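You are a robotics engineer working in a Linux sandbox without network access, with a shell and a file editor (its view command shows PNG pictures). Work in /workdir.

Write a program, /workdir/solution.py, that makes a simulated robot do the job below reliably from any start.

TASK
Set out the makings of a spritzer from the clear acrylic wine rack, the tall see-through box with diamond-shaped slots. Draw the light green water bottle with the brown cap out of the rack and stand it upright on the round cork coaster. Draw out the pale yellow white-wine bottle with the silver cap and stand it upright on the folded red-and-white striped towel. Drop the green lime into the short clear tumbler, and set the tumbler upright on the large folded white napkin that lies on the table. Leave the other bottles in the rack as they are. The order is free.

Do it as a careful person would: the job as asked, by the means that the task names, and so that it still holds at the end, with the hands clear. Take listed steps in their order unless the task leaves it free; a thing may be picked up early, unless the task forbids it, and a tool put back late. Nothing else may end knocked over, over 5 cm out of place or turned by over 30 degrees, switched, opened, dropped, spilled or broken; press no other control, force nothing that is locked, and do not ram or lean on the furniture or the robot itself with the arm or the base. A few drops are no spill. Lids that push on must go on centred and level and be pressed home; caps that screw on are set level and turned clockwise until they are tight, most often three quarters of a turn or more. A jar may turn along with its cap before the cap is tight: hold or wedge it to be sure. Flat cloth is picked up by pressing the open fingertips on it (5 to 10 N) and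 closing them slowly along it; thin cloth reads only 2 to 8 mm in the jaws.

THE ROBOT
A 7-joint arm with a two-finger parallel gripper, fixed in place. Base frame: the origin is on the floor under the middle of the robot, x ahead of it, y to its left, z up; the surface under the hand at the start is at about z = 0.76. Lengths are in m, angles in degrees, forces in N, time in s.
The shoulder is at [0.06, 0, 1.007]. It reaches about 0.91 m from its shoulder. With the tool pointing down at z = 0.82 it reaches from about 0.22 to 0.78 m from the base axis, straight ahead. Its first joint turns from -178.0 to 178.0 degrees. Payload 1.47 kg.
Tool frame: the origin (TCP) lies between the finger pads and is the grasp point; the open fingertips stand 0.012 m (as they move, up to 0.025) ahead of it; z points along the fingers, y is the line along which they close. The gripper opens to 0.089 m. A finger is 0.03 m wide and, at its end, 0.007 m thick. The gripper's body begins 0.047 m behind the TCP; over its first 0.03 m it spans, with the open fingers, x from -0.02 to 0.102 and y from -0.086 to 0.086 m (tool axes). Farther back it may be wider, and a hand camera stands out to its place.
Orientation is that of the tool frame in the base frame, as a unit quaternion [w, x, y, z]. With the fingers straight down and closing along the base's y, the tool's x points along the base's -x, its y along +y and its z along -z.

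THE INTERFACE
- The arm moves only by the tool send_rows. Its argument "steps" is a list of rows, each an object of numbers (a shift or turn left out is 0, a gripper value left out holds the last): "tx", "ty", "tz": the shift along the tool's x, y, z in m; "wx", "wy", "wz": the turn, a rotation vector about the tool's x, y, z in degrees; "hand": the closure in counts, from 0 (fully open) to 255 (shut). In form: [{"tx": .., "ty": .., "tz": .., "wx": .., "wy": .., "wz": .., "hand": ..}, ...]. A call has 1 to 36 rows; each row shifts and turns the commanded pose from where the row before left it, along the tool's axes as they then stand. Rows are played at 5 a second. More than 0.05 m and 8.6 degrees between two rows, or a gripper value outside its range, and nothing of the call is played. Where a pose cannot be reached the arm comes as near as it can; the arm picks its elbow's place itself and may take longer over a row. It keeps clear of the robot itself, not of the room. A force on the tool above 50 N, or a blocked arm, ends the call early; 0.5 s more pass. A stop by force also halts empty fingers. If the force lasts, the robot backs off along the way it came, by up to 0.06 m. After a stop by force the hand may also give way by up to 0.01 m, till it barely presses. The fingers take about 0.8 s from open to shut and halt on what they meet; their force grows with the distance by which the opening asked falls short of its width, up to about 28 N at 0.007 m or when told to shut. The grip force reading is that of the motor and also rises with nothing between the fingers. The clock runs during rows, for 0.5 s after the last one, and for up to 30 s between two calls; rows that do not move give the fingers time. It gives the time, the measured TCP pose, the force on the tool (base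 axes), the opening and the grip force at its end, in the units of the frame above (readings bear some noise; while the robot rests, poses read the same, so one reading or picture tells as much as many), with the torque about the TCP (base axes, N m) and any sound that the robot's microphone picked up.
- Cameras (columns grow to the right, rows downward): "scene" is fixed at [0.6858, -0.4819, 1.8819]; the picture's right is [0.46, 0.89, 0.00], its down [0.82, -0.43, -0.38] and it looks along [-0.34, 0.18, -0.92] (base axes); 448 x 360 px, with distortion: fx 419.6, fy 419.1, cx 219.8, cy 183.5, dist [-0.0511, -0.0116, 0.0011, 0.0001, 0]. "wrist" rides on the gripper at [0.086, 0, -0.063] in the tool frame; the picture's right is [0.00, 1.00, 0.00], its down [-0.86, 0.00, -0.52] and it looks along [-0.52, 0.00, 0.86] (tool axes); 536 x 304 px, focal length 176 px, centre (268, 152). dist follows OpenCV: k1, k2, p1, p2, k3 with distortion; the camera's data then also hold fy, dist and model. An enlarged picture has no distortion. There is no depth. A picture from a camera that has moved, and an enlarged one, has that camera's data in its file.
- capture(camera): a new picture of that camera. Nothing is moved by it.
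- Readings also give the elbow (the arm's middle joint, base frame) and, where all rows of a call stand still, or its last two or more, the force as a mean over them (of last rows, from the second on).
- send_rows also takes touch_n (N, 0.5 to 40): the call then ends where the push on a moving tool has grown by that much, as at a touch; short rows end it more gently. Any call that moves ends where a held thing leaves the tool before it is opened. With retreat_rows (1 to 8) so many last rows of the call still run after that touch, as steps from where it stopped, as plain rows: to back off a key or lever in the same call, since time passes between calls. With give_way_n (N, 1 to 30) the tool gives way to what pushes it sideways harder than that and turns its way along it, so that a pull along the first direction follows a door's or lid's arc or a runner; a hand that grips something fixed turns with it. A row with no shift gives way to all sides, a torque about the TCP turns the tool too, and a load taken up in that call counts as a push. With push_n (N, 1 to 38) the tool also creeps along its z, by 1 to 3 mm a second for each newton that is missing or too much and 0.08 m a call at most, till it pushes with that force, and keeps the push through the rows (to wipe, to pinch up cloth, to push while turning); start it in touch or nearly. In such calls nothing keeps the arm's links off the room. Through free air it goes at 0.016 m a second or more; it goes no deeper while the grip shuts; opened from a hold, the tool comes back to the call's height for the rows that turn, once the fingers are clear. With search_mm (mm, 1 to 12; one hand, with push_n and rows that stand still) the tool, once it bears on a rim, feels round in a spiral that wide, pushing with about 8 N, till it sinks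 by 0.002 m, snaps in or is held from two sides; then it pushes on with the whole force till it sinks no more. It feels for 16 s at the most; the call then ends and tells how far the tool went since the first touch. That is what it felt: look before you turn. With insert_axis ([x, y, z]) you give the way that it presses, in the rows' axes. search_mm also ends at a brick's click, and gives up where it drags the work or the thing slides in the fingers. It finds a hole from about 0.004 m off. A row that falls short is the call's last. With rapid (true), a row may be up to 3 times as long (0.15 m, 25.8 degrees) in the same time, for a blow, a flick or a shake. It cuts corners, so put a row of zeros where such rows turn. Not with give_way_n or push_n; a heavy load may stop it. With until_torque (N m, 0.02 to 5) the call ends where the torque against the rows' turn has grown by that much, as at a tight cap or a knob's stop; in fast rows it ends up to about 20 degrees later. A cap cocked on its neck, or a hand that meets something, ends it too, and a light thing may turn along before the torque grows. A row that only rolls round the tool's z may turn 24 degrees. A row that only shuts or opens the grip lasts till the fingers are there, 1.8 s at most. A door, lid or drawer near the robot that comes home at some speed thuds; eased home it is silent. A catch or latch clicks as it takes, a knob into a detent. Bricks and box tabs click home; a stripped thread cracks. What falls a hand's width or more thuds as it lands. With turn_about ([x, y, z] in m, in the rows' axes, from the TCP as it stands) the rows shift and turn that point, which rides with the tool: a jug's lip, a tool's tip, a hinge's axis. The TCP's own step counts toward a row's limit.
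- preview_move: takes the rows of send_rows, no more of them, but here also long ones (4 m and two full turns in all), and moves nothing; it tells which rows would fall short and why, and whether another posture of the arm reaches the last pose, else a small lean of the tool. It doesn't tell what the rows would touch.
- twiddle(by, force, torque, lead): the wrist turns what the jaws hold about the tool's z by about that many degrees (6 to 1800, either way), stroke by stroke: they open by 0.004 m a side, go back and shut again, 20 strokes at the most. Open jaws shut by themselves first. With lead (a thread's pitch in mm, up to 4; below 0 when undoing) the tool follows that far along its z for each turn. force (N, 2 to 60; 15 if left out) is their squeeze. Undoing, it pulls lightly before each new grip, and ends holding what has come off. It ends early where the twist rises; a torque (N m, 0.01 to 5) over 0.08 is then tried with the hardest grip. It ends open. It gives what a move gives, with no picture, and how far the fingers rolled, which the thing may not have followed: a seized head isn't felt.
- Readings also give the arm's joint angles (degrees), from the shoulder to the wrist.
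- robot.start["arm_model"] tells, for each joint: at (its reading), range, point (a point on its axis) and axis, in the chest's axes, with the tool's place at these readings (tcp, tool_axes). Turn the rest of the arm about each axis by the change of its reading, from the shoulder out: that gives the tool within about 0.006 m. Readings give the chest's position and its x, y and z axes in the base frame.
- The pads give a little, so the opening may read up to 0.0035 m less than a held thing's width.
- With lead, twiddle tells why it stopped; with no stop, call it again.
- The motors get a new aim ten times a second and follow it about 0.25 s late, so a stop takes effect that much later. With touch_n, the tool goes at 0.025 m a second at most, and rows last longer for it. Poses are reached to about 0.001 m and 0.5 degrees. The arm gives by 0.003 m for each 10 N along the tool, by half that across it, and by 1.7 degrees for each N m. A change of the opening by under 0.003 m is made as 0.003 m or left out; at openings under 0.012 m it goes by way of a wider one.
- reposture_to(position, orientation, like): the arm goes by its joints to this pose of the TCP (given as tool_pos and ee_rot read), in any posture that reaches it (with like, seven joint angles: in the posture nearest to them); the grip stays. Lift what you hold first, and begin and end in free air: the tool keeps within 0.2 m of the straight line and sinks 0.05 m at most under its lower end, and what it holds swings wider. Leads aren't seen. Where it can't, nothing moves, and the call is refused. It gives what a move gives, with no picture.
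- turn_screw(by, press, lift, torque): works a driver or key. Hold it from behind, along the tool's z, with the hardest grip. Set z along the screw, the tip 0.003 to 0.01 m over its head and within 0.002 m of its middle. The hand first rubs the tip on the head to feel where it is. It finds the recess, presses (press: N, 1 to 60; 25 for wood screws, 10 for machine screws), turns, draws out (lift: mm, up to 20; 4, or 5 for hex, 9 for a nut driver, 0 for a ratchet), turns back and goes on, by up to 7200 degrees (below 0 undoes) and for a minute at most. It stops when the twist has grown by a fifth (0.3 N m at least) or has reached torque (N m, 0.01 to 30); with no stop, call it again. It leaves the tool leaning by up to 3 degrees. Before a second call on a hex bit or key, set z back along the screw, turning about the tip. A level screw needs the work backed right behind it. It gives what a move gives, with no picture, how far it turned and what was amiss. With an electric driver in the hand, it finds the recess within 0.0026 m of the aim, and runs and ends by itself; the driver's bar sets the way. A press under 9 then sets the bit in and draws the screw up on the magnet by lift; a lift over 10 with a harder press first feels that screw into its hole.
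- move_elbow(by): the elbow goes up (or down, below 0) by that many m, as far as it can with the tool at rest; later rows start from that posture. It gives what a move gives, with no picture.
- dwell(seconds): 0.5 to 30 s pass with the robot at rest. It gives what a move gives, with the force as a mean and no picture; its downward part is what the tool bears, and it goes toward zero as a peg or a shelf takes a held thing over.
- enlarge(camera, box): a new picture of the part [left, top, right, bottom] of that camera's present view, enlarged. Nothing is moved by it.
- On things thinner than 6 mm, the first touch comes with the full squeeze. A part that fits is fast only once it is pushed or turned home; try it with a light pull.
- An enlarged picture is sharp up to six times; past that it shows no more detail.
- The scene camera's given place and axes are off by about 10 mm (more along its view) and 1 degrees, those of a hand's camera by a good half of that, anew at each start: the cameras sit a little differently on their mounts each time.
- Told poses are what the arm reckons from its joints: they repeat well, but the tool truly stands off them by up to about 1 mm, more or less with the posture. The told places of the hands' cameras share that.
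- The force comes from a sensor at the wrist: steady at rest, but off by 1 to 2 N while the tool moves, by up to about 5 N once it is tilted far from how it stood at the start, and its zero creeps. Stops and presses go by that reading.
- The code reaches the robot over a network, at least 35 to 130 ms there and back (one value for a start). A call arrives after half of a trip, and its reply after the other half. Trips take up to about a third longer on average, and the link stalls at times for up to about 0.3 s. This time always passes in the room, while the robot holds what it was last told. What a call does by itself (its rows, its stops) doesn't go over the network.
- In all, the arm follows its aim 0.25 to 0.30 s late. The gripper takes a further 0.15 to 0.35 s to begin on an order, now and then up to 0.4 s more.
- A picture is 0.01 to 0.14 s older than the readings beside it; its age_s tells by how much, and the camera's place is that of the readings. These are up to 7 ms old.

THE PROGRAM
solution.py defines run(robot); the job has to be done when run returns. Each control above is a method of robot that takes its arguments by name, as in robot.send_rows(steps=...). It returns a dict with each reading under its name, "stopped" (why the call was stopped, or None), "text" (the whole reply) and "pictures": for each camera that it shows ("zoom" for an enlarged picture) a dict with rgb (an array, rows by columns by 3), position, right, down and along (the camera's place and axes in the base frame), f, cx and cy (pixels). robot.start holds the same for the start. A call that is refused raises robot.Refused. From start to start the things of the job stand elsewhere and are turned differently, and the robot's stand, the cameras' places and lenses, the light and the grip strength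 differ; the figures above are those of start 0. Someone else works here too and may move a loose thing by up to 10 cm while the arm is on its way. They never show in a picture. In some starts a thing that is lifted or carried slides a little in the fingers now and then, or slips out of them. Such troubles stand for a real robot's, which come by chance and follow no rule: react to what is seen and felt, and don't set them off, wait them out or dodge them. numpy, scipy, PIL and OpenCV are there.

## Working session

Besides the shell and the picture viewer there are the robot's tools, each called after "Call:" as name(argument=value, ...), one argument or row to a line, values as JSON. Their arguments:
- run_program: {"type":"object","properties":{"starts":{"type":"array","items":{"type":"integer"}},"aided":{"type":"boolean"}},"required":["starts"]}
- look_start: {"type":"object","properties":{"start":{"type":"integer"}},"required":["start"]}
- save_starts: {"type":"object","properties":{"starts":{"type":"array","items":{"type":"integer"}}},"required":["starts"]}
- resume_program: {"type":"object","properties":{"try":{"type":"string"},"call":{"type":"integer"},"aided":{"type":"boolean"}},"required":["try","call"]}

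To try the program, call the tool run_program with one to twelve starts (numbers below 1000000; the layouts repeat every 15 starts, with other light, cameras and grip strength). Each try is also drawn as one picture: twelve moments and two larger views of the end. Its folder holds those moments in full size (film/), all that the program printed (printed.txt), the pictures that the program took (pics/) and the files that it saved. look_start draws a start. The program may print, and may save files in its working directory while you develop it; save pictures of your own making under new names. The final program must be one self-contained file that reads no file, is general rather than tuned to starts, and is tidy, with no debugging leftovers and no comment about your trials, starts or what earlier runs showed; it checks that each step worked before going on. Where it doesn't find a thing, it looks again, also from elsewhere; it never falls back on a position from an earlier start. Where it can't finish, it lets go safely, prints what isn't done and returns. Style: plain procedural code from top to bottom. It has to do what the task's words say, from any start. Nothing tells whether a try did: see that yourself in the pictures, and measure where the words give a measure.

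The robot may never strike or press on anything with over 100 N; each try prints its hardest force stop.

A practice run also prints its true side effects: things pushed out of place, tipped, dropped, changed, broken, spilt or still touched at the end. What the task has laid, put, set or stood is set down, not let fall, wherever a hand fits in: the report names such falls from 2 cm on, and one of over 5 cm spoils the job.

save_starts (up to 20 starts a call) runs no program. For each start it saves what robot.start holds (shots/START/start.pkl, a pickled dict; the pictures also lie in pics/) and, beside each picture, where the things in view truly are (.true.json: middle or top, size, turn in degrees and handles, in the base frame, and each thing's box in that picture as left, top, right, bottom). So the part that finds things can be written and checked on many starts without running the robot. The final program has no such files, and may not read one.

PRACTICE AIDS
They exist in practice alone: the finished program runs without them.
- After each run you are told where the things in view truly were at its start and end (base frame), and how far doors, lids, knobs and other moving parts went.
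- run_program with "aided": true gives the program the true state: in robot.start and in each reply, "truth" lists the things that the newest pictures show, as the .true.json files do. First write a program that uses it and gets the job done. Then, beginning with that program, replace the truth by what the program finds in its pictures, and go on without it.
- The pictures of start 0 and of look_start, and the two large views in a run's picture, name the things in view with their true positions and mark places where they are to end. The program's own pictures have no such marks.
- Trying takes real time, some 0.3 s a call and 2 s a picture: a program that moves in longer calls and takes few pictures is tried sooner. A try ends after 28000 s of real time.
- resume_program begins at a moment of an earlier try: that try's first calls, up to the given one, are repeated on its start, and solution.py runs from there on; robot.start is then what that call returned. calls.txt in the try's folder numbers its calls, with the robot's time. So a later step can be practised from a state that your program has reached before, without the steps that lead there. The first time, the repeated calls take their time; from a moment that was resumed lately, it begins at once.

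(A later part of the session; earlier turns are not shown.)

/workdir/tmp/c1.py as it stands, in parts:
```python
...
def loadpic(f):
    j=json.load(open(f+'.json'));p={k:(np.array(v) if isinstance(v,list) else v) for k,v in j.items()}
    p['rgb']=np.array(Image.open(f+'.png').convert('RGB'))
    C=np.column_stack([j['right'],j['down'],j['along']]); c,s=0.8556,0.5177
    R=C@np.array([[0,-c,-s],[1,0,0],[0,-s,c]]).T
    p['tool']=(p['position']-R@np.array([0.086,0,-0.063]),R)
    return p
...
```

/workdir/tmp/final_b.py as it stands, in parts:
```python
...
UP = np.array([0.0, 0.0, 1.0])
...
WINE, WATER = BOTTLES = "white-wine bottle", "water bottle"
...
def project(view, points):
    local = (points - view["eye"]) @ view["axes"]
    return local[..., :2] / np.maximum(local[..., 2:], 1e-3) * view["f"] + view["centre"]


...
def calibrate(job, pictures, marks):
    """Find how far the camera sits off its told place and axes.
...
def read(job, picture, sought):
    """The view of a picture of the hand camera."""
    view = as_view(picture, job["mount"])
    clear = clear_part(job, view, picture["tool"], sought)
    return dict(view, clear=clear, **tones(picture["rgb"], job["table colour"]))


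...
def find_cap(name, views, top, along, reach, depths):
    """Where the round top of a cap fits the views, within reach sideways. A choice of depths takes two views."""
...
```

Call:
run_program(
  starts=[20000,20001,20002,20003,20004,20005,20006,20007,20008,20009,20010,20011],
)

```text
start 20000: the program ran to its end; ended at 249 s after 105 calls; force stops 0; side effects: none; picture: runs/043_start20000/film.png
truly, at the start (base frame, m): mineral water bottle middle [0.507, -0.689, 1.128], turned 45.0 degrees; coaster middle [0.383, -0.54, 0.763], turned 172.0 degrees; lime middle [0.506, -0.316, 0.783], turned 59.0 degrees; tumbler middle [0.606, -0.054, 0.806], turned 75.0 degrees; folded napkin middle [0.207, -0.322, 0.763], turned 60.0 degrees; white wine bottle middle [0.616, -0.583, 1.128], turned 45.0 degrees; folded tea towel middle [0.126, -0.624, 0.768], turned -135.0 degrees; screw cap middle [0.514, -0.48, 1.127], turned 45.0 degrees; screw cap middle [0.412, -0.595, 1.127], turned 45.0 degrees; screw cap middle [0.473, -0.547, 0.9], turned 45.0 degrees; record brush middle [0.665, -0.17, 0.771], turned -143.0 degrees; foil capsule middle [0.417, -0.6, 0.979], turned 45.0 degrees; whisky bottle middle [0.778, -0.332, 0.911], turned -147.0 degrees; booklet middle [0.668, -0.486, 0.855], turned -45.0 degrees; booklet middle [0.681, -0.481, 0.855], turned -45.0 degrees; wine list middle [0.663, -0.503, 0.855], its own corners [[0.599, -0.438, 0.764], [0.727, -0.566, 0.764], [0.729, -0.565, 0.946], [0.601, -0.436, 0.946]], 4% lying open
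truly, at the end (base frame, m): mineral water bottle middle [0.381, -0.531, 0.906], turned 145.0 degrees; coaster middle [0.383, -0.54, 0.763], turned 172.0 degrees; lime middle [0.216, -0.325, 0.802], turned 77.0 degrees; tumbler middle [0.207, -0.322, 0.812], turned 112.0 degrees; folded napkin middle [0.207, -0.322, 0.763], turned 60.0 degrees; white wine bottle middle [0.128, -0.623, 0.923], turned -17.0 degrees; folded tea towel middle [0.125, -0.624, 0.766], turned -135.0 degrees; screw cap middle [0.381, -0.531, 1.04], turned 145.0 degrees; foil capsule middle [0.417, -0.6, 0.979], turned 45.0 degrees; screw cap middle [0.472, -0.547, 0.9], turned 45.0 degrees

start 20001: the program ran to its end; ended at 244 s after 103 calls; force stops 0; side effects: none; picture: runs/043_start20001/film.png
truly, at the start (base frame, m): mineral water bottle middle [0.683, -0.654, 1.128], turned 45.0 degrees; coaster middle [0.504, -0.535, 0.763], turned -160.0 degrees; lime middle [0.746, -0.227, 0.783], turned -80.0 degrees; tumbler middle [0.565, -0.091, 0.806], turned -84.0 degrees; folded napkin middle [0.389, -0.211, 0.763], turned 2.0 degrees; white wine bottle middle [0.793, -0.548, 1.128], turned 45.0 degrees; folded tea towel middle [0.302, -0.589, 0.768], turned -135.0 degrees; screw cap middle [0.589, -0.559, 1.127], turned 45.0 degrees; foil capsule middle [0.594, -0.565, 0.979], turned 45.0 degrees; screw cap middle [0.691, -0.445, 1.127], turned 45.0 degrees
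truly, at the end (base frame, m): mineral water bottle middle [0.513, -0.543, 0.906], turned 127.0 degrees; coaster middle [0.504, -0.535, 0.763], turned -160.0 degrees; lime middle [0.396, -0.209, 0.803], turned -108.0 degrees; tumbler middle [0.388, -0.212, 0.812], turned -85.0 degrees; folded napkin middle [0.389, -0.211, 0.763], turned 2.0 degrees; white wine bottle middle [0.296, -0.589, 0.923], turned 12.0 degrees; folded tea towel middle [0.302, -0.589, 0.766], turned -135.0 degrees; screw cap middle [0.513, -0.543, 1.04], turned 127.0 degrees

start 20002: the program ran to its end; ended at 244 s after 102 calls; force stops 0; side effects: none; picture: runs/043_start20002/film.png
truly, at the start (base frame, m): mineral water bottle middle [0.648, -0.689, 1.128], turned 45.0 degrees; coaster middle [0.418, -0.593, 0.763], turned 55.0 degrees; lime middle [0.638, -0.208, 0.783], turned 104.0 degrees; tumbler middle [0.634, -0.058, 0.806], turned 24.0 degrees; folded napkin middle [0.332, -0.338, 0.763], turned -118.0 degrees; white wine bottle middle [0.758, -0.583, 1.128], turned 45.0 degrees; folded tea towel middle [0.267, -0.624, 0.768], turned -135.0 degrees; screw cap middle [0.655, -0.48, 1.127], turned 45.0 degrees; screw cap middle [0.553, -0.595, 1.127], turned 45.0 degrees; foil capsule middle [0.559, -0.6, 0.979], turned 45.0 degrees; screw cap middle [0.614, -0.547, 0.9], turned 45.0 degrees
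truly, at the end (base frame, m): mineral water bottle middle [0.417, -0.602, 0.906], turned 67.0 degrees; coaster middle [0.418, -0.593, 0.763], turned 55.0 degrees; lime middle [0.344, -0.337, 0.802], turned 94.0 degrees; tumbler middle [0.335, -0.336, 0.812], turned 41.0 degrees; folded napkin middle [0.332, -0.338, 0.763], turned -118.0 degrees; white wine bottle middle [0.265, -0.623, 0.923], turned -15.0 degrees; folded tea towel middle [0.267, -0.624, 0.766], turned -135.0 degrees

start 20003: the program ran to its end; ended at 248 s after 109 calls; force stops 0; side effects: none; picture: runs/043_start20003/film.png
truly, at the start (base frame, m): mineral water bottle middle [0.613, -0.725, 1.128], turned 45.0 degrees; coaster middle [0.4, -0.69, 0.763], turned -93.0 degrees; lime middle [0.438, -0.273, 0.783], turned -24.0 degrees; tumbler middle [0.674, -0.118, 0.806], turned 116.0 degrees; folded napkin middle [0.296, -0.497, 0.763], turned -77.0 degrees; white wine bottle middle [0.722, -0.618, 1.128], turned 45.0 degrees; folded tea towel middle [0.231, -0.66, 0.772], turned -135.0 degrees
truly, at the end (base frame, m): mineral water bottle middle [0.401, -0.696, 0.906], turned 87.0 degrees; coaster middle [0.4, -0.689, 0.763], turned -94.0 degrees; lime middle [0.295, -0.503, 0.802], turned -10.0 degrees; tumbler middle [0.297, -0.495, 0.812], turned 117.0 degrees; folded napkin middle [0.296, -0.497, 0.763], turned -77.0 degrees; white wine bottle middle [0.227, -0.663, 0.926], turned -15.0 degrees; folded tea towel middle [0.232, -0.659, 0.77], turned -135.0 degrees; screw cap middle [0.222, -0.668, 1.071], turned -15.0 degrees; screw cap middle [0.401, -0.696, 1.04], turned 87.0 degrees; foil capsule middle [0.523, -0.635, 0.979], turned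 45.0 degrees; wine glass middle [0.318, -0.827, 0.862], turned -135.0 degrees; screw cap middle [0.578, -0.582, 0.9], turned 45.0 degrees; cocktail napkin middle [0.65, -0.765, 1.321], its own corners [[0.648, -0.692, 1.319], [0.646, -0.692, 1.32], [0.646, -0.694, 1.32], [0.649, -0.694, 1.321]], 26% lying open; black-labelled wine bottle middle [0.612, -0.724, 0.979], turned 45.0 degrees; marble board middle [0.692, -0.724, 1.312], turned -133.0 degrees; acrylic wine rack middle [0.703, -0.706, 1.072], turned -135.0 degrees

start 20004: the program ran to its end; ended at 249 s after 107 calls; force stops 0; side effects: none; picture: runs/043_start20004/film.png
truly, at the start (base frame, m): mineral water bottle middle [0.648, -0.619, 1.128], turned 45.0 degrees; coaster middle [0.241, -0.415, 0.763], turned -11.0 degrees; lime middle [0.656, -0.283, 0.783], turned -2.0 degrees; tumbler middle [0.688, -0.046, 0.806], turned 14.0 degrees; folded napkin middle [0.402, -0.172, 0.763], turned 95.0 degrees; white wine bottle middle [0.758, -0.512, 1.128], turned 45.0 degrees; folded tea towel middle [0.267, -0.554, 0.771], turned -135.0 degrees; screw cap middle [0.553, -0.524, 1.127], turned 45.0 degrees; screw cap middle [0.655, -0.41, 1.127], turned 45.0 degrees; foil capsule middle [0.559, -0.529, 0.979], turned 45.0 degrees; screw cap middle [0.614, -0.476, 0.9], turned 45.0 degrees
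truly, at the end (base frame, m): mineral water bottle middle [0.237, -0.402, 0.906], turned 45.0 degrees; coaster middle [0.241, -0.415, 0.763], turned -11.0 degrees; lime middle [0.402, -0.163, 0.803], turned 12.0 degrees; tumbler middle [0.403, -0.172, 0.812], turned 34.0 degrees; folded napkin middle [0.402, -0.172, 0.763], turned 95.0 degrees; white wine bottle middle [0.271, -0.561, 0.926], turned 3.0 degrees; folded tea towel middle [0.267, -0.554, 0.769], turned -135.0 degrees; screw cap middle [0.237, -0.402, 1.04], turned 45.0 degrees
truly, parts that move: power and volume knob turns from 0 (shut) to 240 (open) degrees: 0 at the start, 0 to 0 on the way, 0 at the end

start 20005: the program ran to its end; ended at 255 s after 105 calls; force stops 0; side effects: none; picture: runs/043_start20005/film.png
truly, at the start (base frame, m): mineral water bottle middle [0.896, 0.07, 1.128], turned 90.0 degrees; coaster middle [0.727, -0.058, 0.763], turned -33.0 degrees; lime middle [0.518, 0.528, 0.783], turned 171.0 degrees; tumbler middle [0.617, 0.276, 0.806], turned 36.0 degrees; folded napkin middle [0.4, 0.12, 0.763], turned -42.0 degrees; white wine bottle middle [0.898, 0.223, 1.128], turned 90.0 degrees; folded tea towel middle [0.58, -0.153, 0.768], turned -90.0 degrees; screw cap middle [0.762, 0.07, 1.127], turned 90.0 degrees; foil capsule middle [0.769, 0.07, 0.979], turned 90.0 degrees
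truly, at the end (base frame, m): mineral water bottle middle [0.718, -0.065, 0.906], turned 110.0 degrees; coaster middle [0.729, -0.058, 0.763], turned -33.0 degrees; lime middle [0.397, 0.122, 0.802], turned -179.0 degrees; tumbler middle [0.4, 0.12, 0.812], turned 76.0 degrees; folded napkin middle [0.4, 0.12, 0.763], turned -42.0 degrees; white wine bottle middle [0.58, -0.158, 0.923], turned 86.0 degrees; folded tea towel middle [0.58, -0.153, 0.766], turned -90.0 degrees

start 20006: the program ran to its end; ended at 243 s after 105 calls; force stops 0; side effects: none; picture: runs/043_start20006/film.png
truly, at the start (base frame, m): mineral water bottle middle [0.507, -0.689, 1.128], turned 45.0 degrees; coaster middle [0.207, -0.484, 0.763], turned 137.0 degrees; lime middle [0.624, -0.302, 0.783], turned 101.0 degrees; tumbler middle [0.375, -0.13, 0.806], turned 5.0 degrees; folded napkin middle [0.451, -0.359, 0.763], turned -88.0 degrees; white wine bottle middle [0.616, -0.583, 1.128], turned 45.0 degrees; folded tea towel middle [0.126, -0.624, 0.768], turned -135.0 degrees; screw cap middle [0.412, -0.595, 1.127], turned 45.0 degrees
truly, at the end (base frame, m): mineral water bottle middle [0.204, -0.489, 0.906], turned 47.0 degrees; coaster middle [0.208, -0.484, 0.763], turned 137.0 degrees; lime middle [0.451, -0.354, 0.806], turned 105.0 degrees; tumbler middle [0.452, -0.359, 0.812], turned 5.0 degrees; folded napkin middle [0.451, -0.359, 0.763], turned -88.0 degrees; white wine bottle middle [0.123, -0.622, 0.923], turned -15.0 degrees; folded tea towel middle [0.126, -0.624, 0.766], turned -135.0 degrees; screw cap middle [0.204, -0.489, 1.04], turned 47.0 degrees; foil capsule middle [0.417, -0.6, 0.979], turned 45.0 degrees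; screw cap middle [0.472, -0.547, 0.9], turned 45.0 degrees

start 20007: the program ran to its end; ended at 240 s after 106 calls; force stops 0; side effects: none; picture: runs/043_start20007/film.png
truly, at the start (base frame, m): mineral water bottle middle [0.507, -0.689, 1.128], turned 45.0 degrees; coaster middle [0.052, -0.539, 0.763], turned 153.0 degrees; lime middle [0.446, -0.308, 0.783], turned 95.0 degrees; tumbler middle [0.45, -0.064, 0.806], turned 40.0 degrees; folded napkin middle [0.198, -0.281, 0.763], turned -81.0 degrees; white wine bottle middle [0.616, -0.583, 1.128], turned 45.0 degrees; folded tea towel middle [0.126, -0.624, 0.772], turned -135.0 degrees; screw cap middle [0.514, -0.48, 1.127], turned 45.0 degrees; screw cap middle [0.412, -0.595, 1.127], turned 45.0 degrees; foil capsule middle [0.417, -0.6, 0.979], turned 45.0 degrees; screw cap middle [0.473, -0.547, 0.9], turned 45.0 degrees
truly, at the end (base frame, m): mineral water bottle middle [0.046, -0.531, 0.906], turned 7.0 degrees; coaster middle [0.052, -0.538, 0.763], turned 153.0 degrees; lime middle [0.207, -0.28, 0.802], turned 110.0 degrees; tumbler middle [0.198, -0.282, 0.812], turned 60.0 degrees; folded napkin middle [0.198, -0.281, 0.763], turned -81.0 degrees; white wine bottle middle [0.139, -0.647, 0.925], turned -15.0 degrees; folded tea towel middle [0.125, -0.624, 0.769], turned -135.0 degrees; bottle opener middle [0.76, -0.371, 1.247], turned -60.0 degrees; foil capsule middle [0.417, -0.6, 0.979], turned 45.0 degrees; screw cap middle [0.472, -0.547, 0.9], turned 45.0 degrees; cocktail napkin middle [0.628, -0.646, 1.321], its own corners [[0.626, -0.573, 1.319], [0.624, -0.574, 1.32], [0.624, -0.575, 1.32], [0.626, -0.575, 1.321]], 26% lying open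; acrylic wine rack middle [0.597, -0.671, 1.072], turned -135.0 degrees

start 20008: the program ran to its end; ended at 236 s after 103 calls; force stops 0; side effects: none; picture: runs/043_start20008/film.png
truly, at the start (base frame, m): mineral water bottle middle [0.613, -0.654, 1.128], turned 45.0 degrees; coaster middle [0.455, -0.52, 0.763], turned 35.0 degrees; lime middle [0.755, -0.251, 0.783], turned -53.0 degrees; tumbler middle [0.515, -0.005, 0.806], turned -140.0 degrees; folded napkin middle [0.385, -0.24, 0.763], turned 22.0 degrees; white wine bottle middle [0.722, -0.547, 1.128], turned 45.0 degrees; folded tea towel middle [0.232, -0.589, 0.768], turned -135.0 degrees
truly, at the end (base frame, m): mineral water bottle middle [0.448, -0.505, 0.906], turned 6.0 degrees; coaster middle [0.455, -0.522, 0.763], turned 35.0 degrees; lime middle [0.38, -0.237, 0.805], turned -37.0 degrees; tumbler middle [0.385, -0.24, 0.812], turned -140.0 degrees; folded napkin middle [0.385, -0.24, 0.763], turned 22.0 degrees; white wine bottle middle [0.229, -0.591, 0.923], turned 4.0 degrees; folded tea towel middle [0.232, -0.589, 0.766], turned -135.0 degrees; bottle opener middle [0.866, -0.336, 1.247], turned -60.0 degrees; screw cap middle [0.448, -0.505, 1.04], turned 6.0 degrees

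start 20009: the program ran to its end; ended at 268 s after 115 calls; force stops 0; side effects: none; picture: runs/043_start20009/film.png
truly, at the start (base frame, m): mineral water bottle middle [0.613, -0.583, 1.128], turned 45.0 degrees; coaster middle [0.184, -0.376, 0.763], turned -47.0 degrees; lime middle [0.629, -0.076, 0.783], turned 157.0 degrees; tumbler middle [0.519, -0.027, 0.806], turned 121.0 degrees; folded napkin middle [0.331, -0.283, 0.763], turned 133.0 degrees; white wine bottle middle [0.722, -0.477, 1.128], turned 45.0 degrees; folded tea towel middle [0.232, -0.518, 0.768], turned -135.0 degrees; screw cap middle [0.518, -0.489, 1.127], turned 45.0 degrees; foil capsule middle [0.523, -0.494, 0.979], turned 45.0 degrees; screw cap middle [0.62, -0.374, 1.127], turned 45.0 degrees; screw cap middle [0.579, -0.441, 0.9], turned 45.0 degrees; black-labelled wine bottle middle [0.612, -0.582, 0.979], turned 45.0 degrees; acrylic wine rack middle [0.703, -0.565, 1.072], turned -135.0 degrees; wine glass middle [0.318, -0.686, 0.862], turned -135.0 degrees; red wine bottle middle [0.681, -0.544, 0.9], turned 45.0 degrees; wine list middle [0.769, -0.396, 0.855], its own corners [[0.705, -0.332, 0.764], [0.833, -0.46, 0.764], [0.835, -0.458, 0.946], [0.707, -0.33, 0.946]], 4% lying open
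truly, at the end (base frame, m): mineral water bottle middle [0.178, -0.375, 0.906], turned 47.0 degrees; coaster middle [0.185, -0.377, 0.763], turned -47.0 degrees; lime middle [0.341, -0.285, 0.802], turned 146.0 degrees; tumbler middle [0.336, -0.287, 0.812], turned 121.0 degrees; folded napkin middle [0.331, -0.283, 0.763], turned 133.0 degrees; white wine bottle middle [0.237, -0.515, 0.923], turned 23.0 degrees; folded tea towel middle [0.232, -0.518, 0.766], turned -135.0 degrees; screw cap middle [0.178, -0.375, 1.04], turned 47.0 degrees; screw cap middle [0.237, -0.515, 1.068], turned 23.0 degrees

start 20010: the program ran to its end; ended at 240 s after 105 calls; force stops 0; side effects: none; picture: runs/043_start20010/film.png
truly, at the start (base frame, m): mineral water bottle middle [0.613, -0.654, 1.128], turned 45.0 degrees; coaster middle [0.484, -0.302, 0.763], turned 50.0 degrees; lime middle [0.646, -0.335, 0.783], turned 84.0 degrees; tumbler middle [0.546, -0.106, 0.806], turned 64.0 degrees; folded napkin middle [0.248, -0.342, 0.763], turned 165.0 degrees; white wine bottle middle [0.722, -0.547, 1.128], turned 45.0 degrees; folded tea towel middle [0.232, -0.589, 0.768], turned -135.0 degrees
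truly, at the end (base frame, m): mineral water bottle middle [0.48, -0.306, 0.906], turned 47.0 degrees; coaster middle [0.484, -0.302, 0.763], turned 50.0 degrees; lime middle [0.243, -0.339, 0.805], turned 103.0 degrees; tumbler middle [0.25, -0.341, 0.812], turned 64.0 degrees; folded napkin middle [0.248, -0.342, 0.763], turned 165.0 degrees; white wine bottle middle [0.23, -0.588, 0.923], turned 3.0 degrees; folded tea towel middle [0.231, -0.589, 0.766], turned -135.0 degrees; screw cap middle [0.48, -0.306, 1.04], turned 47.0 degrees; foil capsule middle [0.523, -0.564, 0.979], turned 45.0 degrees; screw cap middle [0.578, -0.512, 0.9], turned 45.0 degrees

start 20011: the program ran to its end; ended at 244 s after 106 calls; force stops 0; side effects: none; picture: runs/043_start20011/film.png
truly, at the start (base frame, m): mineral water bottle middle [0.613, -0.725, 1.128], turned 45.0 degrees; coaster middle [0.199, -0.44, 0.763], turned -27.0 degrees; lime middle [0.722, -0.319, 0.783], turned -72.0 degrees; tumbler middle [0.634, -0.423, 0.806], turned 25.0 degrees; folded napkin middle [0.401, -0.271, 0.763], turned 160.0 degrees; white wine bottle middle [0.722, -0.618, 1.128], turned 45.0 degrees; folded tea towel middle [0.232, -0.659, 0.768], turned -135.0 degrees
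truly, at the end (base frame, m): mineral water bottle middle [0.19, -0.44, 0.906], turned 46.0 degrees; coaster middle [0.2, -0.44, 0.763], turned -27.0 degrees; lime middle [0.393, -0.27, 0.803], turned -62.0 degrees; tumbler middle [0.402, -0.269, 0.812], turned 25.0 degrees; folded napkin middle [0.401, -0.271, 0.763], turned 160.0 degrees; white wine bottle middle [0.235, -0.656, 0.923], turned -16.0 degrees; folded tea towel middle [0.231, -0.66, 0.766], turned -135.0 degrees; screw cap middle [0.19, -0.44, 1.04], turned 46.0 degrees; foil capsule middle [0.523, -0.635, 0.979], turned 45.0 degrees; screw cap middle [0.235, -0.656, 1.068], turned -16.0 degrees; screw cap middle [0.578, -0.582, 0.9], turned 45.0 degrees
```

```bash
cd /workdir && md5sum solution.py tmp/final_b.py && cat runs/043_*/printed.txt | wc -l
```

```text
e4d815cc8c3ba3d0e7b3f9a0cddfa649  solution.py
e4d815cc8c3ba3d0e7b3f9a0cddfa649  tmp/final_b.py
0
```

Call:
run_program(
  starts=[20012,20013,20014,20015,20016,20017,20018,20019,20020,20021,20022,20023],
)

```text
start 20012: the program ran to its end; ended at 231 s after 104 calls; force stops 0; side effects: none; picture: runs/044_start20012/film.png
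truly, at the start (base frame, m): mineral water bottle middle [0.542, -0.654, 1.128], turned 45.0 degrees; coaster middle [0.377, -0.405, 0.763], turned -137.0 degrees; lime middle [0.58, -0.372, 0.783], turned -174.0 degrees; tumbler middle [0.387, -0.013, 0.806], turned 160.0 degrees; folded napkin middle [0.252, -0.235, 0.763], turned 138.0 degrees; white wine bottle middle [0.652, -0.547, 1.128], turned 45.0 degrees; folded tea towel middle [0.161, -0.589, 0.768], turned -135.0 degrees; screw cap middle [0.447, -0.559, 1.127], turned 45.0 degrees; screw cap middle [0.549, -0.445, 1.127], turned 45.0 degrees; foil capsule middle [0.453, -0.565, 0.979], turned 45.0 degrees; screw cap middle [0.508, -0.512, 0.9], turned 45.0 degrees; acrylic wine rack middle [0.632, -0.636, 1.072], turned -135.0 degrees; black-labelled wine bottle middle [0.541, -0.653, 0.979], turned 45.0 degrees; marble board middle [0.621, -0.653, 1.312], turned -133.0 degrees; cocktail napkin middle [0.58, -0.694, 1.321], its own corners [[0.578, -0.621, 1.319], [0.576, -0.622, 1.32], [0.576, -0.623, 1.32], [0.578, -0.623, 1.321]], 26% lying open; wine glass middle [0.248, -0.757, 0.862], turned -135.0 degrees
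truly, at the end (base frame, m): mineral water bottle middle [0.379, -0.4, 0.906], turned 47.0 degrees; coaster middle [0.376, -0.406, 0.763], turned -137.0 degrees; lime middle [0.248, -0.235, 0.805], turned 172.0 degrees; tumbler middle [0.253, -0.234, 0.812], turned 160.0 degrees; folded napkin middle [0.252, -0.235, 0.763], turned 138.0 degrees; white wine bottle middle [0.161, -0.587, 0.923], turned 4.0 degrees; folded tea towel middle [0.161, -0.589, 0.766], turned -135.0 degrees; screw cap middle [0.379, -0.4, 1.04], turned 47.0 degrees; foil capsule middle [0.452, -0.564, 0.979], turned 45.0 degrees

start 20013: the program ran to its end; ended at 233 s after 110 calls; force stops 0; side effects: none; picture: runs/044_start20013/film.png
truly, at the start (base frame, m): mineral water bottle middle [0.613, -0.654, 1.128], turned 45.0 degrees; coaster middle [0.4, -0.489, 0.763], turned 38.0 degrees; lime middle [0.68, -0.206, 0.783], turned -91.0 degrees; tumbler middle [0.573, -0.105, 0.806], turned -96.0 degrees; folded napkin middle [0.439, -0.25, 0.763], turned -113.0 degrees; white wine bottle middle [0.722, -0.547, 1.128], turned 45.0 degrees; folded tea towel middle [0.232, -0.589, 0.768], turned -135.0 degrees; screw cap middle [0.62, -0.445, 1.127], turned 45.0 degrees; screw cap middle [0.518, -0.559, 1.127], turned 45.0 degrees; foil capsule middle [0.523, -0.565, 0.979], turned 45.0 degrees; screw cap middle [0.579, -0.512, 0.9], turned 45.0 degrees
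truly, at the end (base frame, m): mineral water bottle middle [0.396, -0.478, 0.906], turned 25.0 degrees; coaster middle [0.4, -0.49, 0.763], turned 38.0 degrees; lime middle [0.448, -0.252, 0.803], turned -101.0 degrees; tumbler middle [0.44, -0.25, 0.812], turned -100.0 degrees; folded napkin middle [0.439, -0.25, 0.763], turned -113.0 degrees; white wine bottle middle [0.23, -0.593, 0.923], turned 4.0 degrees; folded tea towel middle [0.232, -0.589, 0.766], turned -135.0 degrees; screw cap middle [0.396, -0.478, 1.04], turned 25.0 degrees; foil capsule middle [0.523, -0.564, 0.979], turned 45.0 degrees; screw cap middle [0.578, -0.512, 0.9], turned 45.0 degrees

start 20014: the program ran to its end; ended at 240 s after 110 calls; force stops 0; side effects: none; picture: runs/044_start20014/film.png
truly, at the start (base frame, m): mineral water bottle middle [0.683, -0.654, 1.128], turned 45.0 degrees; coaster middle [0.239, -0.348, 0.763], turned -73.0 degrees; lime middle [0.723, -0.303, 0.783], turned 99.0 degrees; tumbler middle [0.735, -0.119, 0.806], turned 137.0 degrees; folded napkin middle [0.545, -0.375, 0.763], turned -85.0 degrees; white wine bottle middle [0.793, -0.547, 1.128], turned 45.0 degrees; folded tea towel middle [0.302, -0.589, 0.768], turned -135.0 degrees; screw cap middle [0.589, -0.559, 1.127], turned 45.0 degrees; foil capsule middle [0.594, -0.565, 0.979], turned 45.0 degrees; screw cap middle [0.691, -0.445, 1.127], turned 45.0 degrees
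truly, at the end (base frame, m): mineral water bottle middle [0.236, -0.352, 0.906], turned 46.0 degrees; coaster middle [0.239, -0.348, 0.763], turned -73.0 degrees; lime middle [0.547, -0.369, 0.805], turned 90.0 degrees; tumbler middle [0.544, -0.374, 0.812], turned 139.0 degrees; folded napkin middle [0.545, -0.375, 0.763], turned -85.0 degrees; white wine bottle middle [0.299, -0.592, 0.923], turned 5.0 degrees; folded tea towel middle [0.302, -0.589, 0.766], turned -135.0 degrees; screw cap middle [0.236, -0.352, 1.04], turned 46.0 degrees

start 20015: the program ran to its end; ended at 245 s after 108 calls; force stops 0; side effects: none; picture: runs/044_start20015/film.png
truly, at the start (base frame, m): mineral water bottle middle [0.507, -0.689, 1.128], turned 45.0 degrees; coaster middle [0.383, -0.54, 0.763], turned 172.0 degrees; lime middle [0.506, -0.316, 0.783], turned 59.0 degrees; tumbler middle [0.606, -0.054, 0.806], turned 75.0 degrees; folded napkin middle [0.207, -0.322, 0.763], turned 60.0 degrees; white wine bottle middle [0.616, -0.583, 1.128], turned 45.0 degrees; folded tea towel middle [0.126, -0.624, 0.768], turned -135.0 degrees; screw cap middle [0.412, -0.595, 1.127], turned 45.0 degrees; foil capsule middle [0.417, -0.6, 0.979], turned 45.0 degrees; screw cap middle [0.514, -0.48, 1.127], turned 45.0 degrees; screw cap middle [0.473, -0.547, 0.9], turned 45.0 degrees; wine glass middle [0.212, -0.792, 0.862], turned -135.0 degrees
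truly, at the end (base frame, m): mineral water bottle middle [0.38, -0.531, 0.906], turned -17.0 degrees; coaster middle [0.384, -0.54, 0.763], turned 172.0 degrees; lime middle [0.204, -0.317, 0.803], turned 51.0 degrees; tumbler middle [0.206, -0.322, 0.812], turned -108.0 degrees; folded napkin middle [0.207, -0.322, 0.763], turned 60.0 degrees; white wine bottle middle [0.135, -0.627, 0.923], turned -22.0 degrees; folded tea towel middle [0.125, -0.624, 0.766], turned -135.0 degrees; bottle opener middle [0.76, -0.371, 1.247], turned -60.0 degrees; screw cap middle [0.38, -0.531, 1.04], turned -17.0 degrees

start 20016: the program ran to its end; ended at 232 s after 104 calls; force stops 0; side effects: none; picture: runs/044_start20016/film.png
truly, at the start (base frame, m): mineral water bottle middle [0.683, -0.654, 1.128], turned 45.0 degrees; coaster middle [0.504, -0.535, 0.763], turned -160.0 degrees; lime middle [0.746, -0.227, 0.783], turned -80.0 degrees; tumbler middle [0.565, -0.091, 0.806], turned -84.0 degrees; folded napkin middle [0.389, -0.211, 0.763], turned 2.0 degrees; white wine bottle middle [0.793, -0.547, 1.128], turned 45.0 degrees; folded tea towel middle [0.302, -0.589, 0.768], turned -135.0 degrees
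truly, at the end (base frame, m): mineral water bottle middle [0.505, -0.533, 0.906], turned 127.0 degrees; coaster middle [0.504, -0.534, 0.763], turned -160.0 degrees; lime middle [0.38, -0.214, 0.802], turned -73.0 degrees; tumbler middle [0.389, -0.211, 0.812], turned -65.0 degrees; folded napkin middle [0.389, -0.211, 0.763], turned 2.0 degrees; white wine bottle middle [0.299, -0.587, 0.923], turned 6.0 degrees; folded tea towel middle [0.302, -0.589, 0.766], turned -135.0 degrees; screw cap middle [0.505, -0.533, 1.04], turned 127.0 degrees; screw cap middle [0.299, -0.587, 1.068], turned 6.0 degrees; foil capsule middle [0.594, -0.564, 0.979], turned 45.0 degrees

start 20017: the program ran to its end; ended at 232 s after 104 calls; force stops 0; side effects: none; picture: runs/044_start20017/film.png
truly, at the start (base frame, m): mineral water bottle middle [0.648, -0.69, 1.128], turned 45.0 degrees; coaster middle [0.418, -0.593, 0.763], turned 55.0 degrees; lime middle [0.638, -0.208, 0.783], turned 104.0 degrees; tumbler middle [0.634, -0.058, 0.806], turned 24.0 degrees; folded napkin middle [0.332, -0.338, 0.763], turned -118.0 degrees; white wine bottle middle [0.758, -0.583, 1.128], turned 45.0 degrees; folded tea towel middle [0.267, -0.624, 0.768], turned -135.0 degrees
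truly, at the end (base frame, m): mineral water bottle middle [0.42, -0.596, 0.906], turned 66.0 degrees; coaster middle [0.418, -0.592, 0.763], turned 55.0 degrees; lime middle [0.341, -0.337, 0.802], turned 95.0 degrees; tumbler middle [0.333, -0.336, 0.812], turned 44.0 degrees; folded napkin middle [0.332, -0.338, 0.763], turned -118.0 degrees; white wine bottle middle [0.267, -0.629, 0.923], turned -23.0 degrees; folded tea towel middle [0.267, -0.624, 0.766], turned -135.0 degrees

start 20018: the program ran to its end; ended at 309 s after 144 calls; force stops 0; side effects: none; picture: runs/044_start20018/film.png
truly, at the start (base frame, m): mineral water bottle middle [0.613, -0.725, 1.128], turned 45.0 degrees; coaster middle [0.4, -0.69, 0.763], turned -93.0 degrees; lime middle [0.438, -0.273, 0.783], turned -24.0 degrees; tumbler middle [0.674, -0.118, 0.806], turned 116.0 degrees; folded napkin middle [0.296, -0.497, 0.763], turned -77.0 degrees; white wine bottle middle [0.722, -0.618, 1.128], turned 45.0 degrees; folded tea towel middle [0.231, -0.66, 0.772], turned -135.0 degrees; screw cap middle [0.62, -0.516, 1.127], turned 45.0 degrees; screw cap middle [0.518, -0.63, 1.127], turned 45.0 degrees; screw cap middle [0.579, -0.582, 0.9], turned 45.0 degrees; foil capsule middle [0.523, -0.635, 0.979], turned 45.0 degrees; record brush middle [0.771, -0.205, 0.771], turned -143.0 degrees
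truly, at the end (base frame, m): mineral water bottle middle [0.403, -0.699, 0.906], turned 86.0 degrees; coaster middle [0.4, -0.689, 0.763], turned -93.0 degrees; lime middle [0.302, -0.486, 0.803], turned -35.0 degrees; tumbler middle [0.298, -0.496, 0.812], turned 142.0 degrees; folded napkin middle [0.296, -0.497, 0.763], turned -77.0 degrees; white wine bottle middle [0.227, -0.656, 0.927], turned -27.0 degrees; folded tea towel middle [0.231, -0.659, 0.77], turned -135.0 degrees; screw cap middle [0.222, -0.661, 1.071], turned -27.0 degrees; screw cap middle [0.403, -0.699, 1.04], turned 86.0 degrees; foil capsule middle [0.523, -0.635, 0.979], turned 45.0 degrees; wine glass middle [0.318, -0.827, 0.862], turned -135.0 degrees; screw cap middle [0.578, -0.582, 0.9], turned 45.0 degrees; black-labelled wine bottle middle [0.612, -0.724, 0.979], turned 45.0 degrees; marble board middle [0.692, -0.724, 1.312], turned -133.0 degrees; acrylic wine rack middle [0.703, -0.706, 1.072], turned -135.0 degrees
Setback: the tumbler slipped out of the jaws.
Setback: the white-wine bottle ended beside its place.

start 20019: the program ran to its end; ended at 257 s after 108 calls; force stops 0; side effects: none; picture: runs/044_start20019/film.png
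truly, at the start (base frame, m): mineral water bottle middle [0.648, -0.619, 1.128], turned 45.0 degrees; coaster middle [0.241, -0.415, 0.763], turned -11.0 degrees; lime middle [0.656, -0.283, 0.783], turned -2.0 degrees; tumbler middle [0.688, -0.046, 0.806], turned 14.0 degrees; folded napkin middle [0.402, -0.172, 0.763], turned 95.0 degrees; white wine bottle middle [0.758, -0.512, 1.128], turned 45.0 degrees; folded tea towel middle [0.267, -0.554, 0.771], turned -135.0 degrees
truly, at the end (base frame, m): mineral water bottle middle [0.228, -0.399, 0.906], turned 44.0 degrees; coaster middle [0.242, -0.415, 0.763], turned -11.0 degrees; lime middle [0.403, -0.182, 0.802], turned 10.0 degrees; tumbler middle [0.403, -0.174, 0.812], turned 34.0 degrees; folded napkin middle [0.402, -0.172, 0.763], turned 95.0 degrees; white wine bottle middle [0.269, -0.564, 0.925], turned 4.0 degrees; folded tea towel middle [0.267, -0.554, 0.769], turned -135.0 degrees

start 20020: the program ran to its end; ended at 247 s after 104 calls; force stops 0; side effects: none; picture: runs/044_start20020/film.png
truly, at the start (base frame, m): mineral water bottle middle [0.896, 0.07, 1.128], turned 90.0 degrees; coaster middle [0.727, -0.058, 0.763], turned -33.0 degrees; lime middle [0.518, 0.528, 0.783], turned 171.0 degrees; tumbler middle [0.617, 0.276, 0.806], turned 36.0 degrees; folded napkin middle [0.4, 0.12, 0.763], turned -42.0 degrees; white wine bottle middle [0.898, 0.223, 1.128], turned 90.0 degrees; folded tea towel middle [0.58, -0.153, 0.768], turned -90.0 degrees; screw cap middle [0.753, 0.223, 1.127], turned 90.0 degrees
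truly, at the end (base frame, m): mineral water bottle middle [0.732, -0.063, 0.906], turned 109.0 degrees; coaster middle [0.726, -0.059, 0.763], turned -33.0 degrees; lime middle [0.396, 0.117, 0.802], turned 153.0 degrees; tumbler middle [0.4, 0.119, 0.812], turned -24.0 degrees; folded napkin middle [0.4, 0.12, 0.763], turned -42.0 degrees; white wine bottle middle [0.579, -0.155, 0.923], turned 68.0 degrees; folded tea towel middle [0.58, -0.153, 0.766], turned -90.0 degrees; foil capsule middle [0.769, 0.07, 0.979], turned 90.0 degrees; screw cap middle [0.579, -0.155, 1.068], turned 68.0 degrees

start 20021: the program ran to its end; ended at 232 s after 106 calls; force stops 0; side effects: none; picture: runs/044_start20021/film.png
truly, at the start (base frame, m): mineral water bottle middle [0.507, -0.69, 1.128], turned 45.0 degrees; coaster middle [0.207, -0.484, 0.763], turned 137.0 degrees; lime middle [0.624, -0.302, 0.783], turned 100.0 degrees; tumbler middle [0.375, -0.13, 0.806], turned 4.0 degrees; folded napkin middle [0.451, -0.359, 0.763], turned -88.0 degrees; white wine bottle middle [0.616, -0.583, 1.128], turned 45.0 degrees; folded tea towel middle [0.125, -0.624, 0.768], turned -135.0 degrees; screw cap middle [0.514, -0.48, 1.127], turned 45.0 degrees; screw cap middle [0.472, -0.547, 0.9], turned 45.0 degrees; screw cap middle [0.412, -0.595, 1.127], turned 45.0 degrees; record brush middle [0.665, -0.17, 0.771], turned -143.0 degrees; foil capsule middle [0.417, -0.6, 0.979], turned 45.0 degrees
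truly, at the end (base frame, m): mineral water bottle middle [0.202, -0.492, 0.906], turned 47.0 degrees; coaster middle [0.207, -0.484, 0.763], turned 137.0 degrees; lime middle [0.446, -0.354, 0.805], turned 43.0 degrees; tumbler middle [0.45, -0.361, 0.812], turned -16.0 degrees; folded napkin middle [0.451, -0.359, 0.763], turned -88.0 degrees; white wine bottle middle [0.125, -0.622, 0.923], turned -16.0 degrees; folded tea towel middle [0.126, -0.624, 0.766], turned -135.0 degrees; screw cap middle [0.202, -0.492, 1.04], turned 47.0 degrees; foil capsule middle [0.417, -0.6, 0.979], turned 45.0 degrees; screw cap middle [0.472, -0.547, 0.9], turned 45.0 degrees; cocktail napkin middle [0.628, -0.646, 1.321], its own corners [[0.626, -0.573, 1.319], [0.624, -0.574, 1.32], [0.623, -0.575, 1.32], [0.626, -0.575, 1.321]], 26% lying open; acrylic wine rack middle [0.596, -0.671, 1.072], turned -135.0 degrees

start 20022: the program ran to its end; ended at 241 s after 106 calls; force stops 0; side effects: none; picture: runs/044_start20022/film.png
truly, at the start (base frame, m): mineral water bottle middle [0.507, -0.69, 1.128], turned 45.0 degrees; coaster middle [0.052, -0.539, 0.763], turned 153.0 degrees; lime middle [0.445, -0.308, 0.783], turned 95.0 degrees; tumbler middle [0.45, -0.064, 0.806], turned 40.0 degrees; folded napkin middle [0.198, -0.281, 0.763], turned -81.0 degrees; white wine bottle middle [0.616, -0.583, 1.128], turned 45.0 degrees; folded tea towel middle [0.126, -0.624, 0.772], turned -135.0 degrees
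truly, at the end (base frame, m): mineral water bottle middle [0.036, -0.537, 0.906], turned 46.0 degrees; coaster middle [0.051, -0.539, 0.763], turned 153.0 degrees; lime middle [0.204, -0.28, 0.802], turned 90.0 degrees; tumbler middle [0.197, -0.278, 0.812], turned 120.0 degrees; folded napkin middle [0.198, -0.281, 0.763], turned -81.0 degrees; white wine bottle middle [0.138, -0.643, 0.925], turned -22.0 degrees; folded tea towel middle [0.124, -0.625, 0.769], turned -134.0 degrees; bottle opener middle [0.76, -0.371, 1.247], turned -60.0 degrees; foil capsule middle [0.417, -0.6, 0.979], turned 45.0 degrees; screw cap middle [0.472, -0.547, 0.9], turned 45.0 degrees

start 20023: the program ran to its end; ended at 253 s after 106 calls; force stops 0; side effects: none; picture: runs/044_start20023/film.png
truly, at the start (base frame, m): mineral water bottle middle [0.613, -0.654, 1.128], turned 45.0 degrees; coaster middle [0.455, -0.52, 0.763], turned 35.0 degrees; lime middle [0.755, -0.251, 0.783], turned -53.0 degrees; tumbler middle [0.515, -0.005, 0.806], turned -140.0 degrees; folded napkin middle [0.385, -0.24, 0.763], turned 22.0 degrees; white wine bottle middle [0.722, -0.547, 1.128], turned 45.0 degrees; folded tea towel middle [0.232, -0.589, 0.768], turned -135.0 degrees; screw cap middle [0.518, -0.559, 1.127], turned 45.0 degrees; foil capsule middle [0.523, -0.565, 0.979], turned 45.0 degrees; screw cap middle [0.62, -0.445, 1.127], turned 45.0 degrees; screw cap middle [0.579, -0.512, 0.9], turned 45.0 degrees
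truly, at the end (base frame, m): mineral water bottle middle [0.452, -0.514, 0.906], turned 6.0 degrees; coaster middle [0.455, -0.521, 0.763], turned 35.0 degrees; lime middle [0.38, -0.237, 0.806], turned -15.0 degrees; tumbler middle [0.386, -0.24, 0.812], turned -140.0 degrees; folded napkin middle [0.385, -0.24, 0.763], turned 22.0 degrees; white wine bottle middle [0.228, -0.584, 0.923], turned 4.0 degrees; folded tea towel middle [0.232, -0.589, 0.766], turned -135.0 degrees; screw cap middle [0.452, -0.514, 1.04], turned 6.0 degrees; bottle opener middle [0.866, -0.336, 1.247], turned -60.0 degrees
```

```bash
cd /workdir && python3 - <<'E'
import json,glob,numpy as np,os
from PIL import Image, ImageDraw
np.set_printoptions(precision=3,suppress=True)
def tool(j):
    C=np.column_stack([j['right'],j['down'],j['along']]); c,s=0.8556,0.5177
    R=C@np.array([[0,-c,-s],[1,0,0],[0,-s,c]]).T
    return np.array(j['position'])-R@np.array([0.086,0,-0.063]),R
fs=sorted(glob.glob('runs/044_start20018/pics/*_wrist.json'))
for i,f in enumerate(fs):
    p,R=tool(json.load(open(f)))
    if i>6: print(i,os.path.basename(f)[:3],p,R[:,2],'back',p+0.08*R[:,2])
E
```

```text
7 019 [ 0.637 -0.111  0.936] [ 0.341 -0.062 -0.938] back [ 0.664 -0.116  0.861]
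8 021 [ 0.649 -0.115  0.903] [ 0.338 -0.062 -0.939] back [ 0.676 -0.12   0.828]
9 031 [ 0.603 -0.203  1.008] [ 0.342 -0.061 -0.938] back [ 0.63  -0.208  0.933]
10 034 [ 0.599 -0.191  0.935] [ 0.325 -0.1   -0.94 ] back [ 0.625 -0.199  0.86 ]
11 036 [ 0.61  -0.194  0.903] [ 0.325 -0.1   -0.94 ] back [ 0.636 -0.202  0.828]
12 043 [ 0.297 -0.495  0.875] [ 0.324 -0.102 -0.941] back [ 0.323 -0.503  0.8  ]
13 054 [ 0.272 -0.488  0.913] [ 0.323 -0.102 -0.941] back [ 0.298 -0.497  0.838]
14 058 [ 0.439 -0.272  0.914] [-0.    -0.004 -1.   ] back [ 0.439 -0.272  0.834]
15 061 [ 0.439 -0.272  0.868] [ 0.003  0.002 -1.   ] back [ 0.44  -0.272  0.788]
16 068 [ 0.321 -0.472  0.92 ] [ 0.004  0.003 -1.   ] back [ 0.322 -0.472  0.84 ]
17 075 [ 0.297 -0.496  0.959] [ 0.004  0.003 -1.   ] back [ 0.298 -0.496  0.879]
18 079 [ 0.562 -0.48   1.127] [ 0.993 -0.117  0.007] back [ 0.641 -0.49   1.128]
19 082 [ 0.588 -0.489  1.125] [ 0.993 -0.117  0.007] back [ 0.668 -0.498  1.126]
20 090 [ 0.23  -0.659  1.066] [ 0.597 -0.156 -0.787] back [ 0.278 -0.672  1.003]
21 107 [ 0.183 -0.65   1.101] [ 0.601 -0.157 -0.784] back [ 0.231 -0.663  1.038]
22 109 [ 0.142 -0.554  1.218] [ 0.444 -0.548 -0.709] back [ 0.178 -0.597  1.162]
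23 111 [ 0.233 -0.522  1.217] [-0.011 -0.709 -0.705] back [ 0.232 -0.578  1.161]
24 113 [ 0.245 -0.691  1.129] [-0.309 -0.535 -0.786] back [ 0.22  -0.734  1.066]
25 116 [ 0.239 -0.702  1.104] [-0.309 -0.535 -0.786] back [ 0.214 -0.744  1.041]
26 121 [ 0.232 -0.661  1.066] [-0.311 -0.534 -0.787] back [ 0.207 -0.704  1.003]
27 137 [ 0.255 -0.615  1.094] [-0.312 -0.535 -0.785] back [ 0.23  -0.658  1.031]
28 140 [ 0.483 -0.573  1.126] [ 0.124 -0.992 -0.004] back [ 0.493 -0.652  1.126]
29 142 [ 0.491 -0.6    1.125] [ 0.123 -0.992 -0.005] back [ 0.5   -0.679  1.124]
30 149 [ 0.387 -0.615  1.12 ] [-0.171 -0.588 -0.791] back [ 0.373 -0.662  1.057]
31 165 [ 0.407 -0.641  1.072] [-0.044 -0.618 -0.785] back [ 0.403 -0.69   1.009]
32 167 [ 0.251 -0.433  1.191] [ 0.17  -0.389 -0.906] back [ 0.264 -0.464  1.118]
33 169 [ 0.396 -0.309  1.2  ] [ 0.367 -0.29  -0.884] back [ 0.425 -0.332  1.13 ]
34 171 [ 0.483 -0.139  1.19 ] [ 0.412 -0.073 -0.908] back [ 0.516 -0.145  1.118]
35 174 [ 0.295 -0.607  1.19 ] [ 0.538 -0.455 -0.71 ] back [ 0.338 -0.643  1.133]
```

```bash
cd /workdir && python3 - <<'E'
from PIL import Image, ImageDraw
W,H=536,304
im=Image.new('RGB',(W*3,H*2))
for i,n in enumerate((31,107,109,111,113,137)):
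    p=Image.open('runs/044_start20018/pics/%03d_wrist.png'%n).convert('RGB');ImageDraw.Draw(p).text((5,5),str(n),fill=(255,0,0));im.paste(p,((i%3)*W,(i//3)*H))
im.save('tmp/v.png')
E
cd tmp; cat > c3.py <<'E'
from c1 import *
d='/workdir/runs/044_start20018/pics/'
fs=[f[:-4] for f in sorted(glob.glob(d+'*_wrist.png'))][1:5];P=[loadpic(f) for f in fs]
job={'mount':np.zeros(6),'seen':{},'held':None,'reply':{'gripper_width':0.0887}}
job['table colour']=np.median([p['rgb'][60:180] for p in P[:3]],axis=(0,1,2));calibrate(job,P,[])
for n in (107,109,111,113,116,137):
    p=loadpic(d+'%03d_wrist'%n);v=read(job,p,WINE)
    top=np.array([0.231,-0.663,0.774+0.305])
    for reach,dep in ((0.13,np.arange(-0.012,0.013,0.004)),(0.02,[0.0])):
        s,f=find_cap(WINE,[v],top,-UP,reach,dep);print(n,reach,round(s,2),f['at'],project(v,f['at']).round())
E
python3 c3.py
```

```text
107 0.13 0.29 [ 0.262 -0.739  1.091] [359.  75.]
107 0.02 0.27 [ 0.225 -0.68   1.079] [290. 150.]
109 0.13 0.22 [ 0.239 -0.71   1.067] [281.  93.]
109 0.02 0.27 [ 0.222 -0.674  1.079] [275. 111.]
111 0.13 0.3 [ 0.236 -0.693  1.091] [262.  91.]
111 0.02 0.35 [ 0.232 -0.661  1.079] [266. 114.]
113 0.13 0.35 [ 0.237 -0.703  1.079] [266. 194.]
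113 0.02 0.31 [ 0.245 -0.655  1.079] [287. 250.]
116 0.13 0.32 [ 0.237 -0.703  1.072] [267. 213.]
116 0.02 0.3 [ 0.236 -0.669  1.079] [291. 258.]
137 0.13 0.34 [ 0.218 -0.741  1.091] [218.  30.]
137 0.02 0.73 [ 0.223 -0.659  1.079] [273. 139.]
```

View /workdir/tmp/v.png

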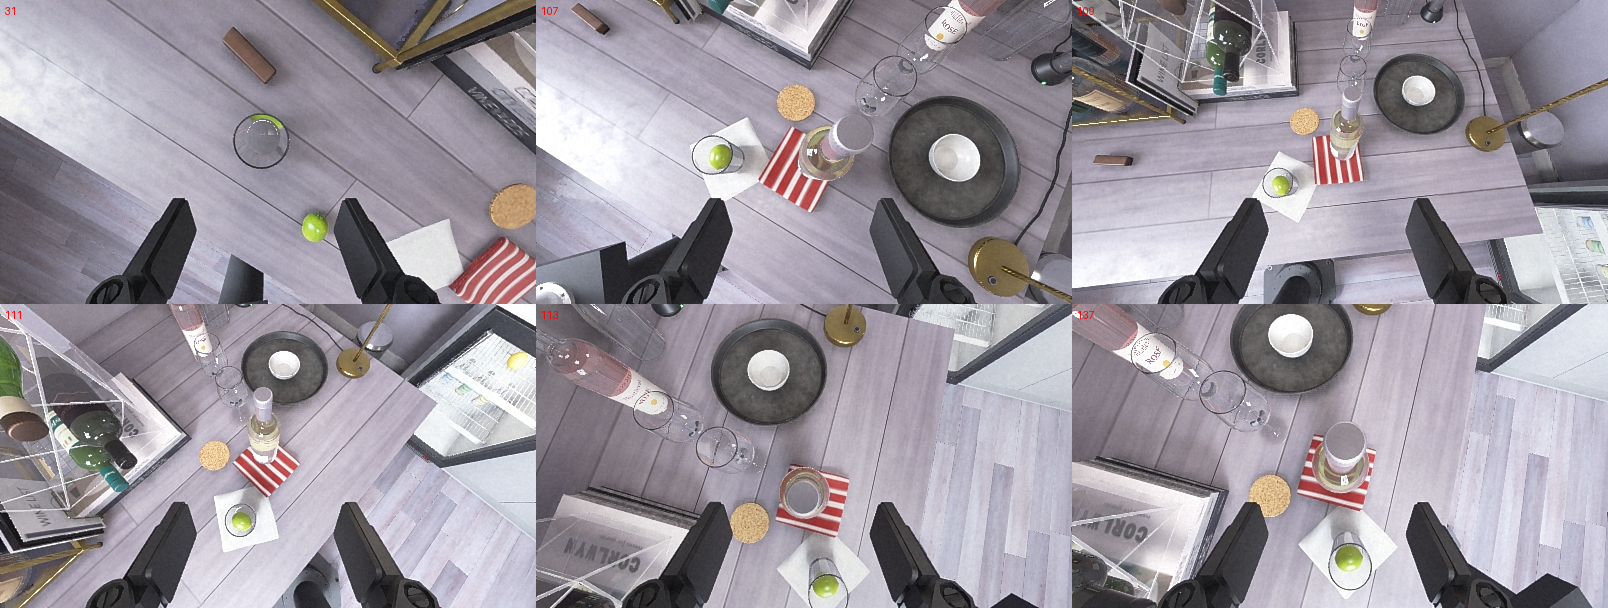

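```bash
cd /workdir && sed -n 62,92p runs/044_start20018/calls.txt | awk '{printf "%s:%s(%.1f) ", $1, substr($4,1,3), $2-p; p=$2}'; echo; python3 - <<'E'
from PIL import Image, ImageDraw
import glob,json,numpy as np
W,H=536,304
im=Image.new('RGB',(W*3,H))
def tool(j):
    C=np.column_stack([j['right'],j['down'],j['along']]); c,s=0.8556,0.5177
    R=C@np.array([[0,-c,-s],[1,0,0],[0,-s,c]]).T
    return np.array(j['position'])-R@np.array([0.086,0,-0.063]),R
fs=['runs/044_start20018/pics/090_wrist.png','runs/044_start20018/pics/121_wrist.png']
for f in sorted(glob.glob('runs/043_start20003/pics/*_wrist.json')):
    p,R=tool(json.load(open(f)))
    if abs(p[0]-0.23)<0.06 and abs(p[1]+0.66)<0.06 and len(fs)<3 and p[2]<1.2 and R[2,2]>-0.86: fs.append(f[:-4]+'png')
for i,f in enumerate(fs):
    p=Image.open(f).convert('RGB');ImageDraw.Draw(p).text((5,5),f[5:],fill=(255,0,0));im.paste(p,(i*W,0))
im.save('tmp/v.png')
E
cat > solution.py <<'E'
def run(robot):
    s = robot.start
    print({k: s[k] for k in ("time", "tool_pos", "ee_rot", "contact_force", "wrist_torque", "gripper_width", "gripper_force")})
    r = robot.capture(camera="wrist")
    for t in r["truth"]:
        if t["name"] in ("white wine bottle",) or t["name"] == "screw cap" and t["centre"][2] > 1.05 and t["tilt"] < 45:
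            print(t["name"], t["centre"], t["tilt"])
E
```

```text
62:cap(144.6) 63:sen(1.1) 64:cap(0.1) 65:sen(3.7) 66:sen(2.4) 67:sen(8.6) 68:sen(7.9) 69:sen(6.5) 70:cap(0.2) 71:sen(2.3) 72:sen(1.3) 73:sen(2.5) 74:sen(1.3) 75:sen(0.9) 76:sen(1.2) 77:sen(0.8) 78:sen(1.3) 79:sen(2.1) 80:sen(0.9) 81:sen(1.2) 82:sen(1.2) 83:sen(1.5) 84:sen(2.6) 85:cap(0.1) 86:sen(2.6) 87:cap(0.2) 88:sen(3.0) 89:cap(0.1) 90:sen(3.7) 91:cap(0.2) 92:sen(1.3) 
```

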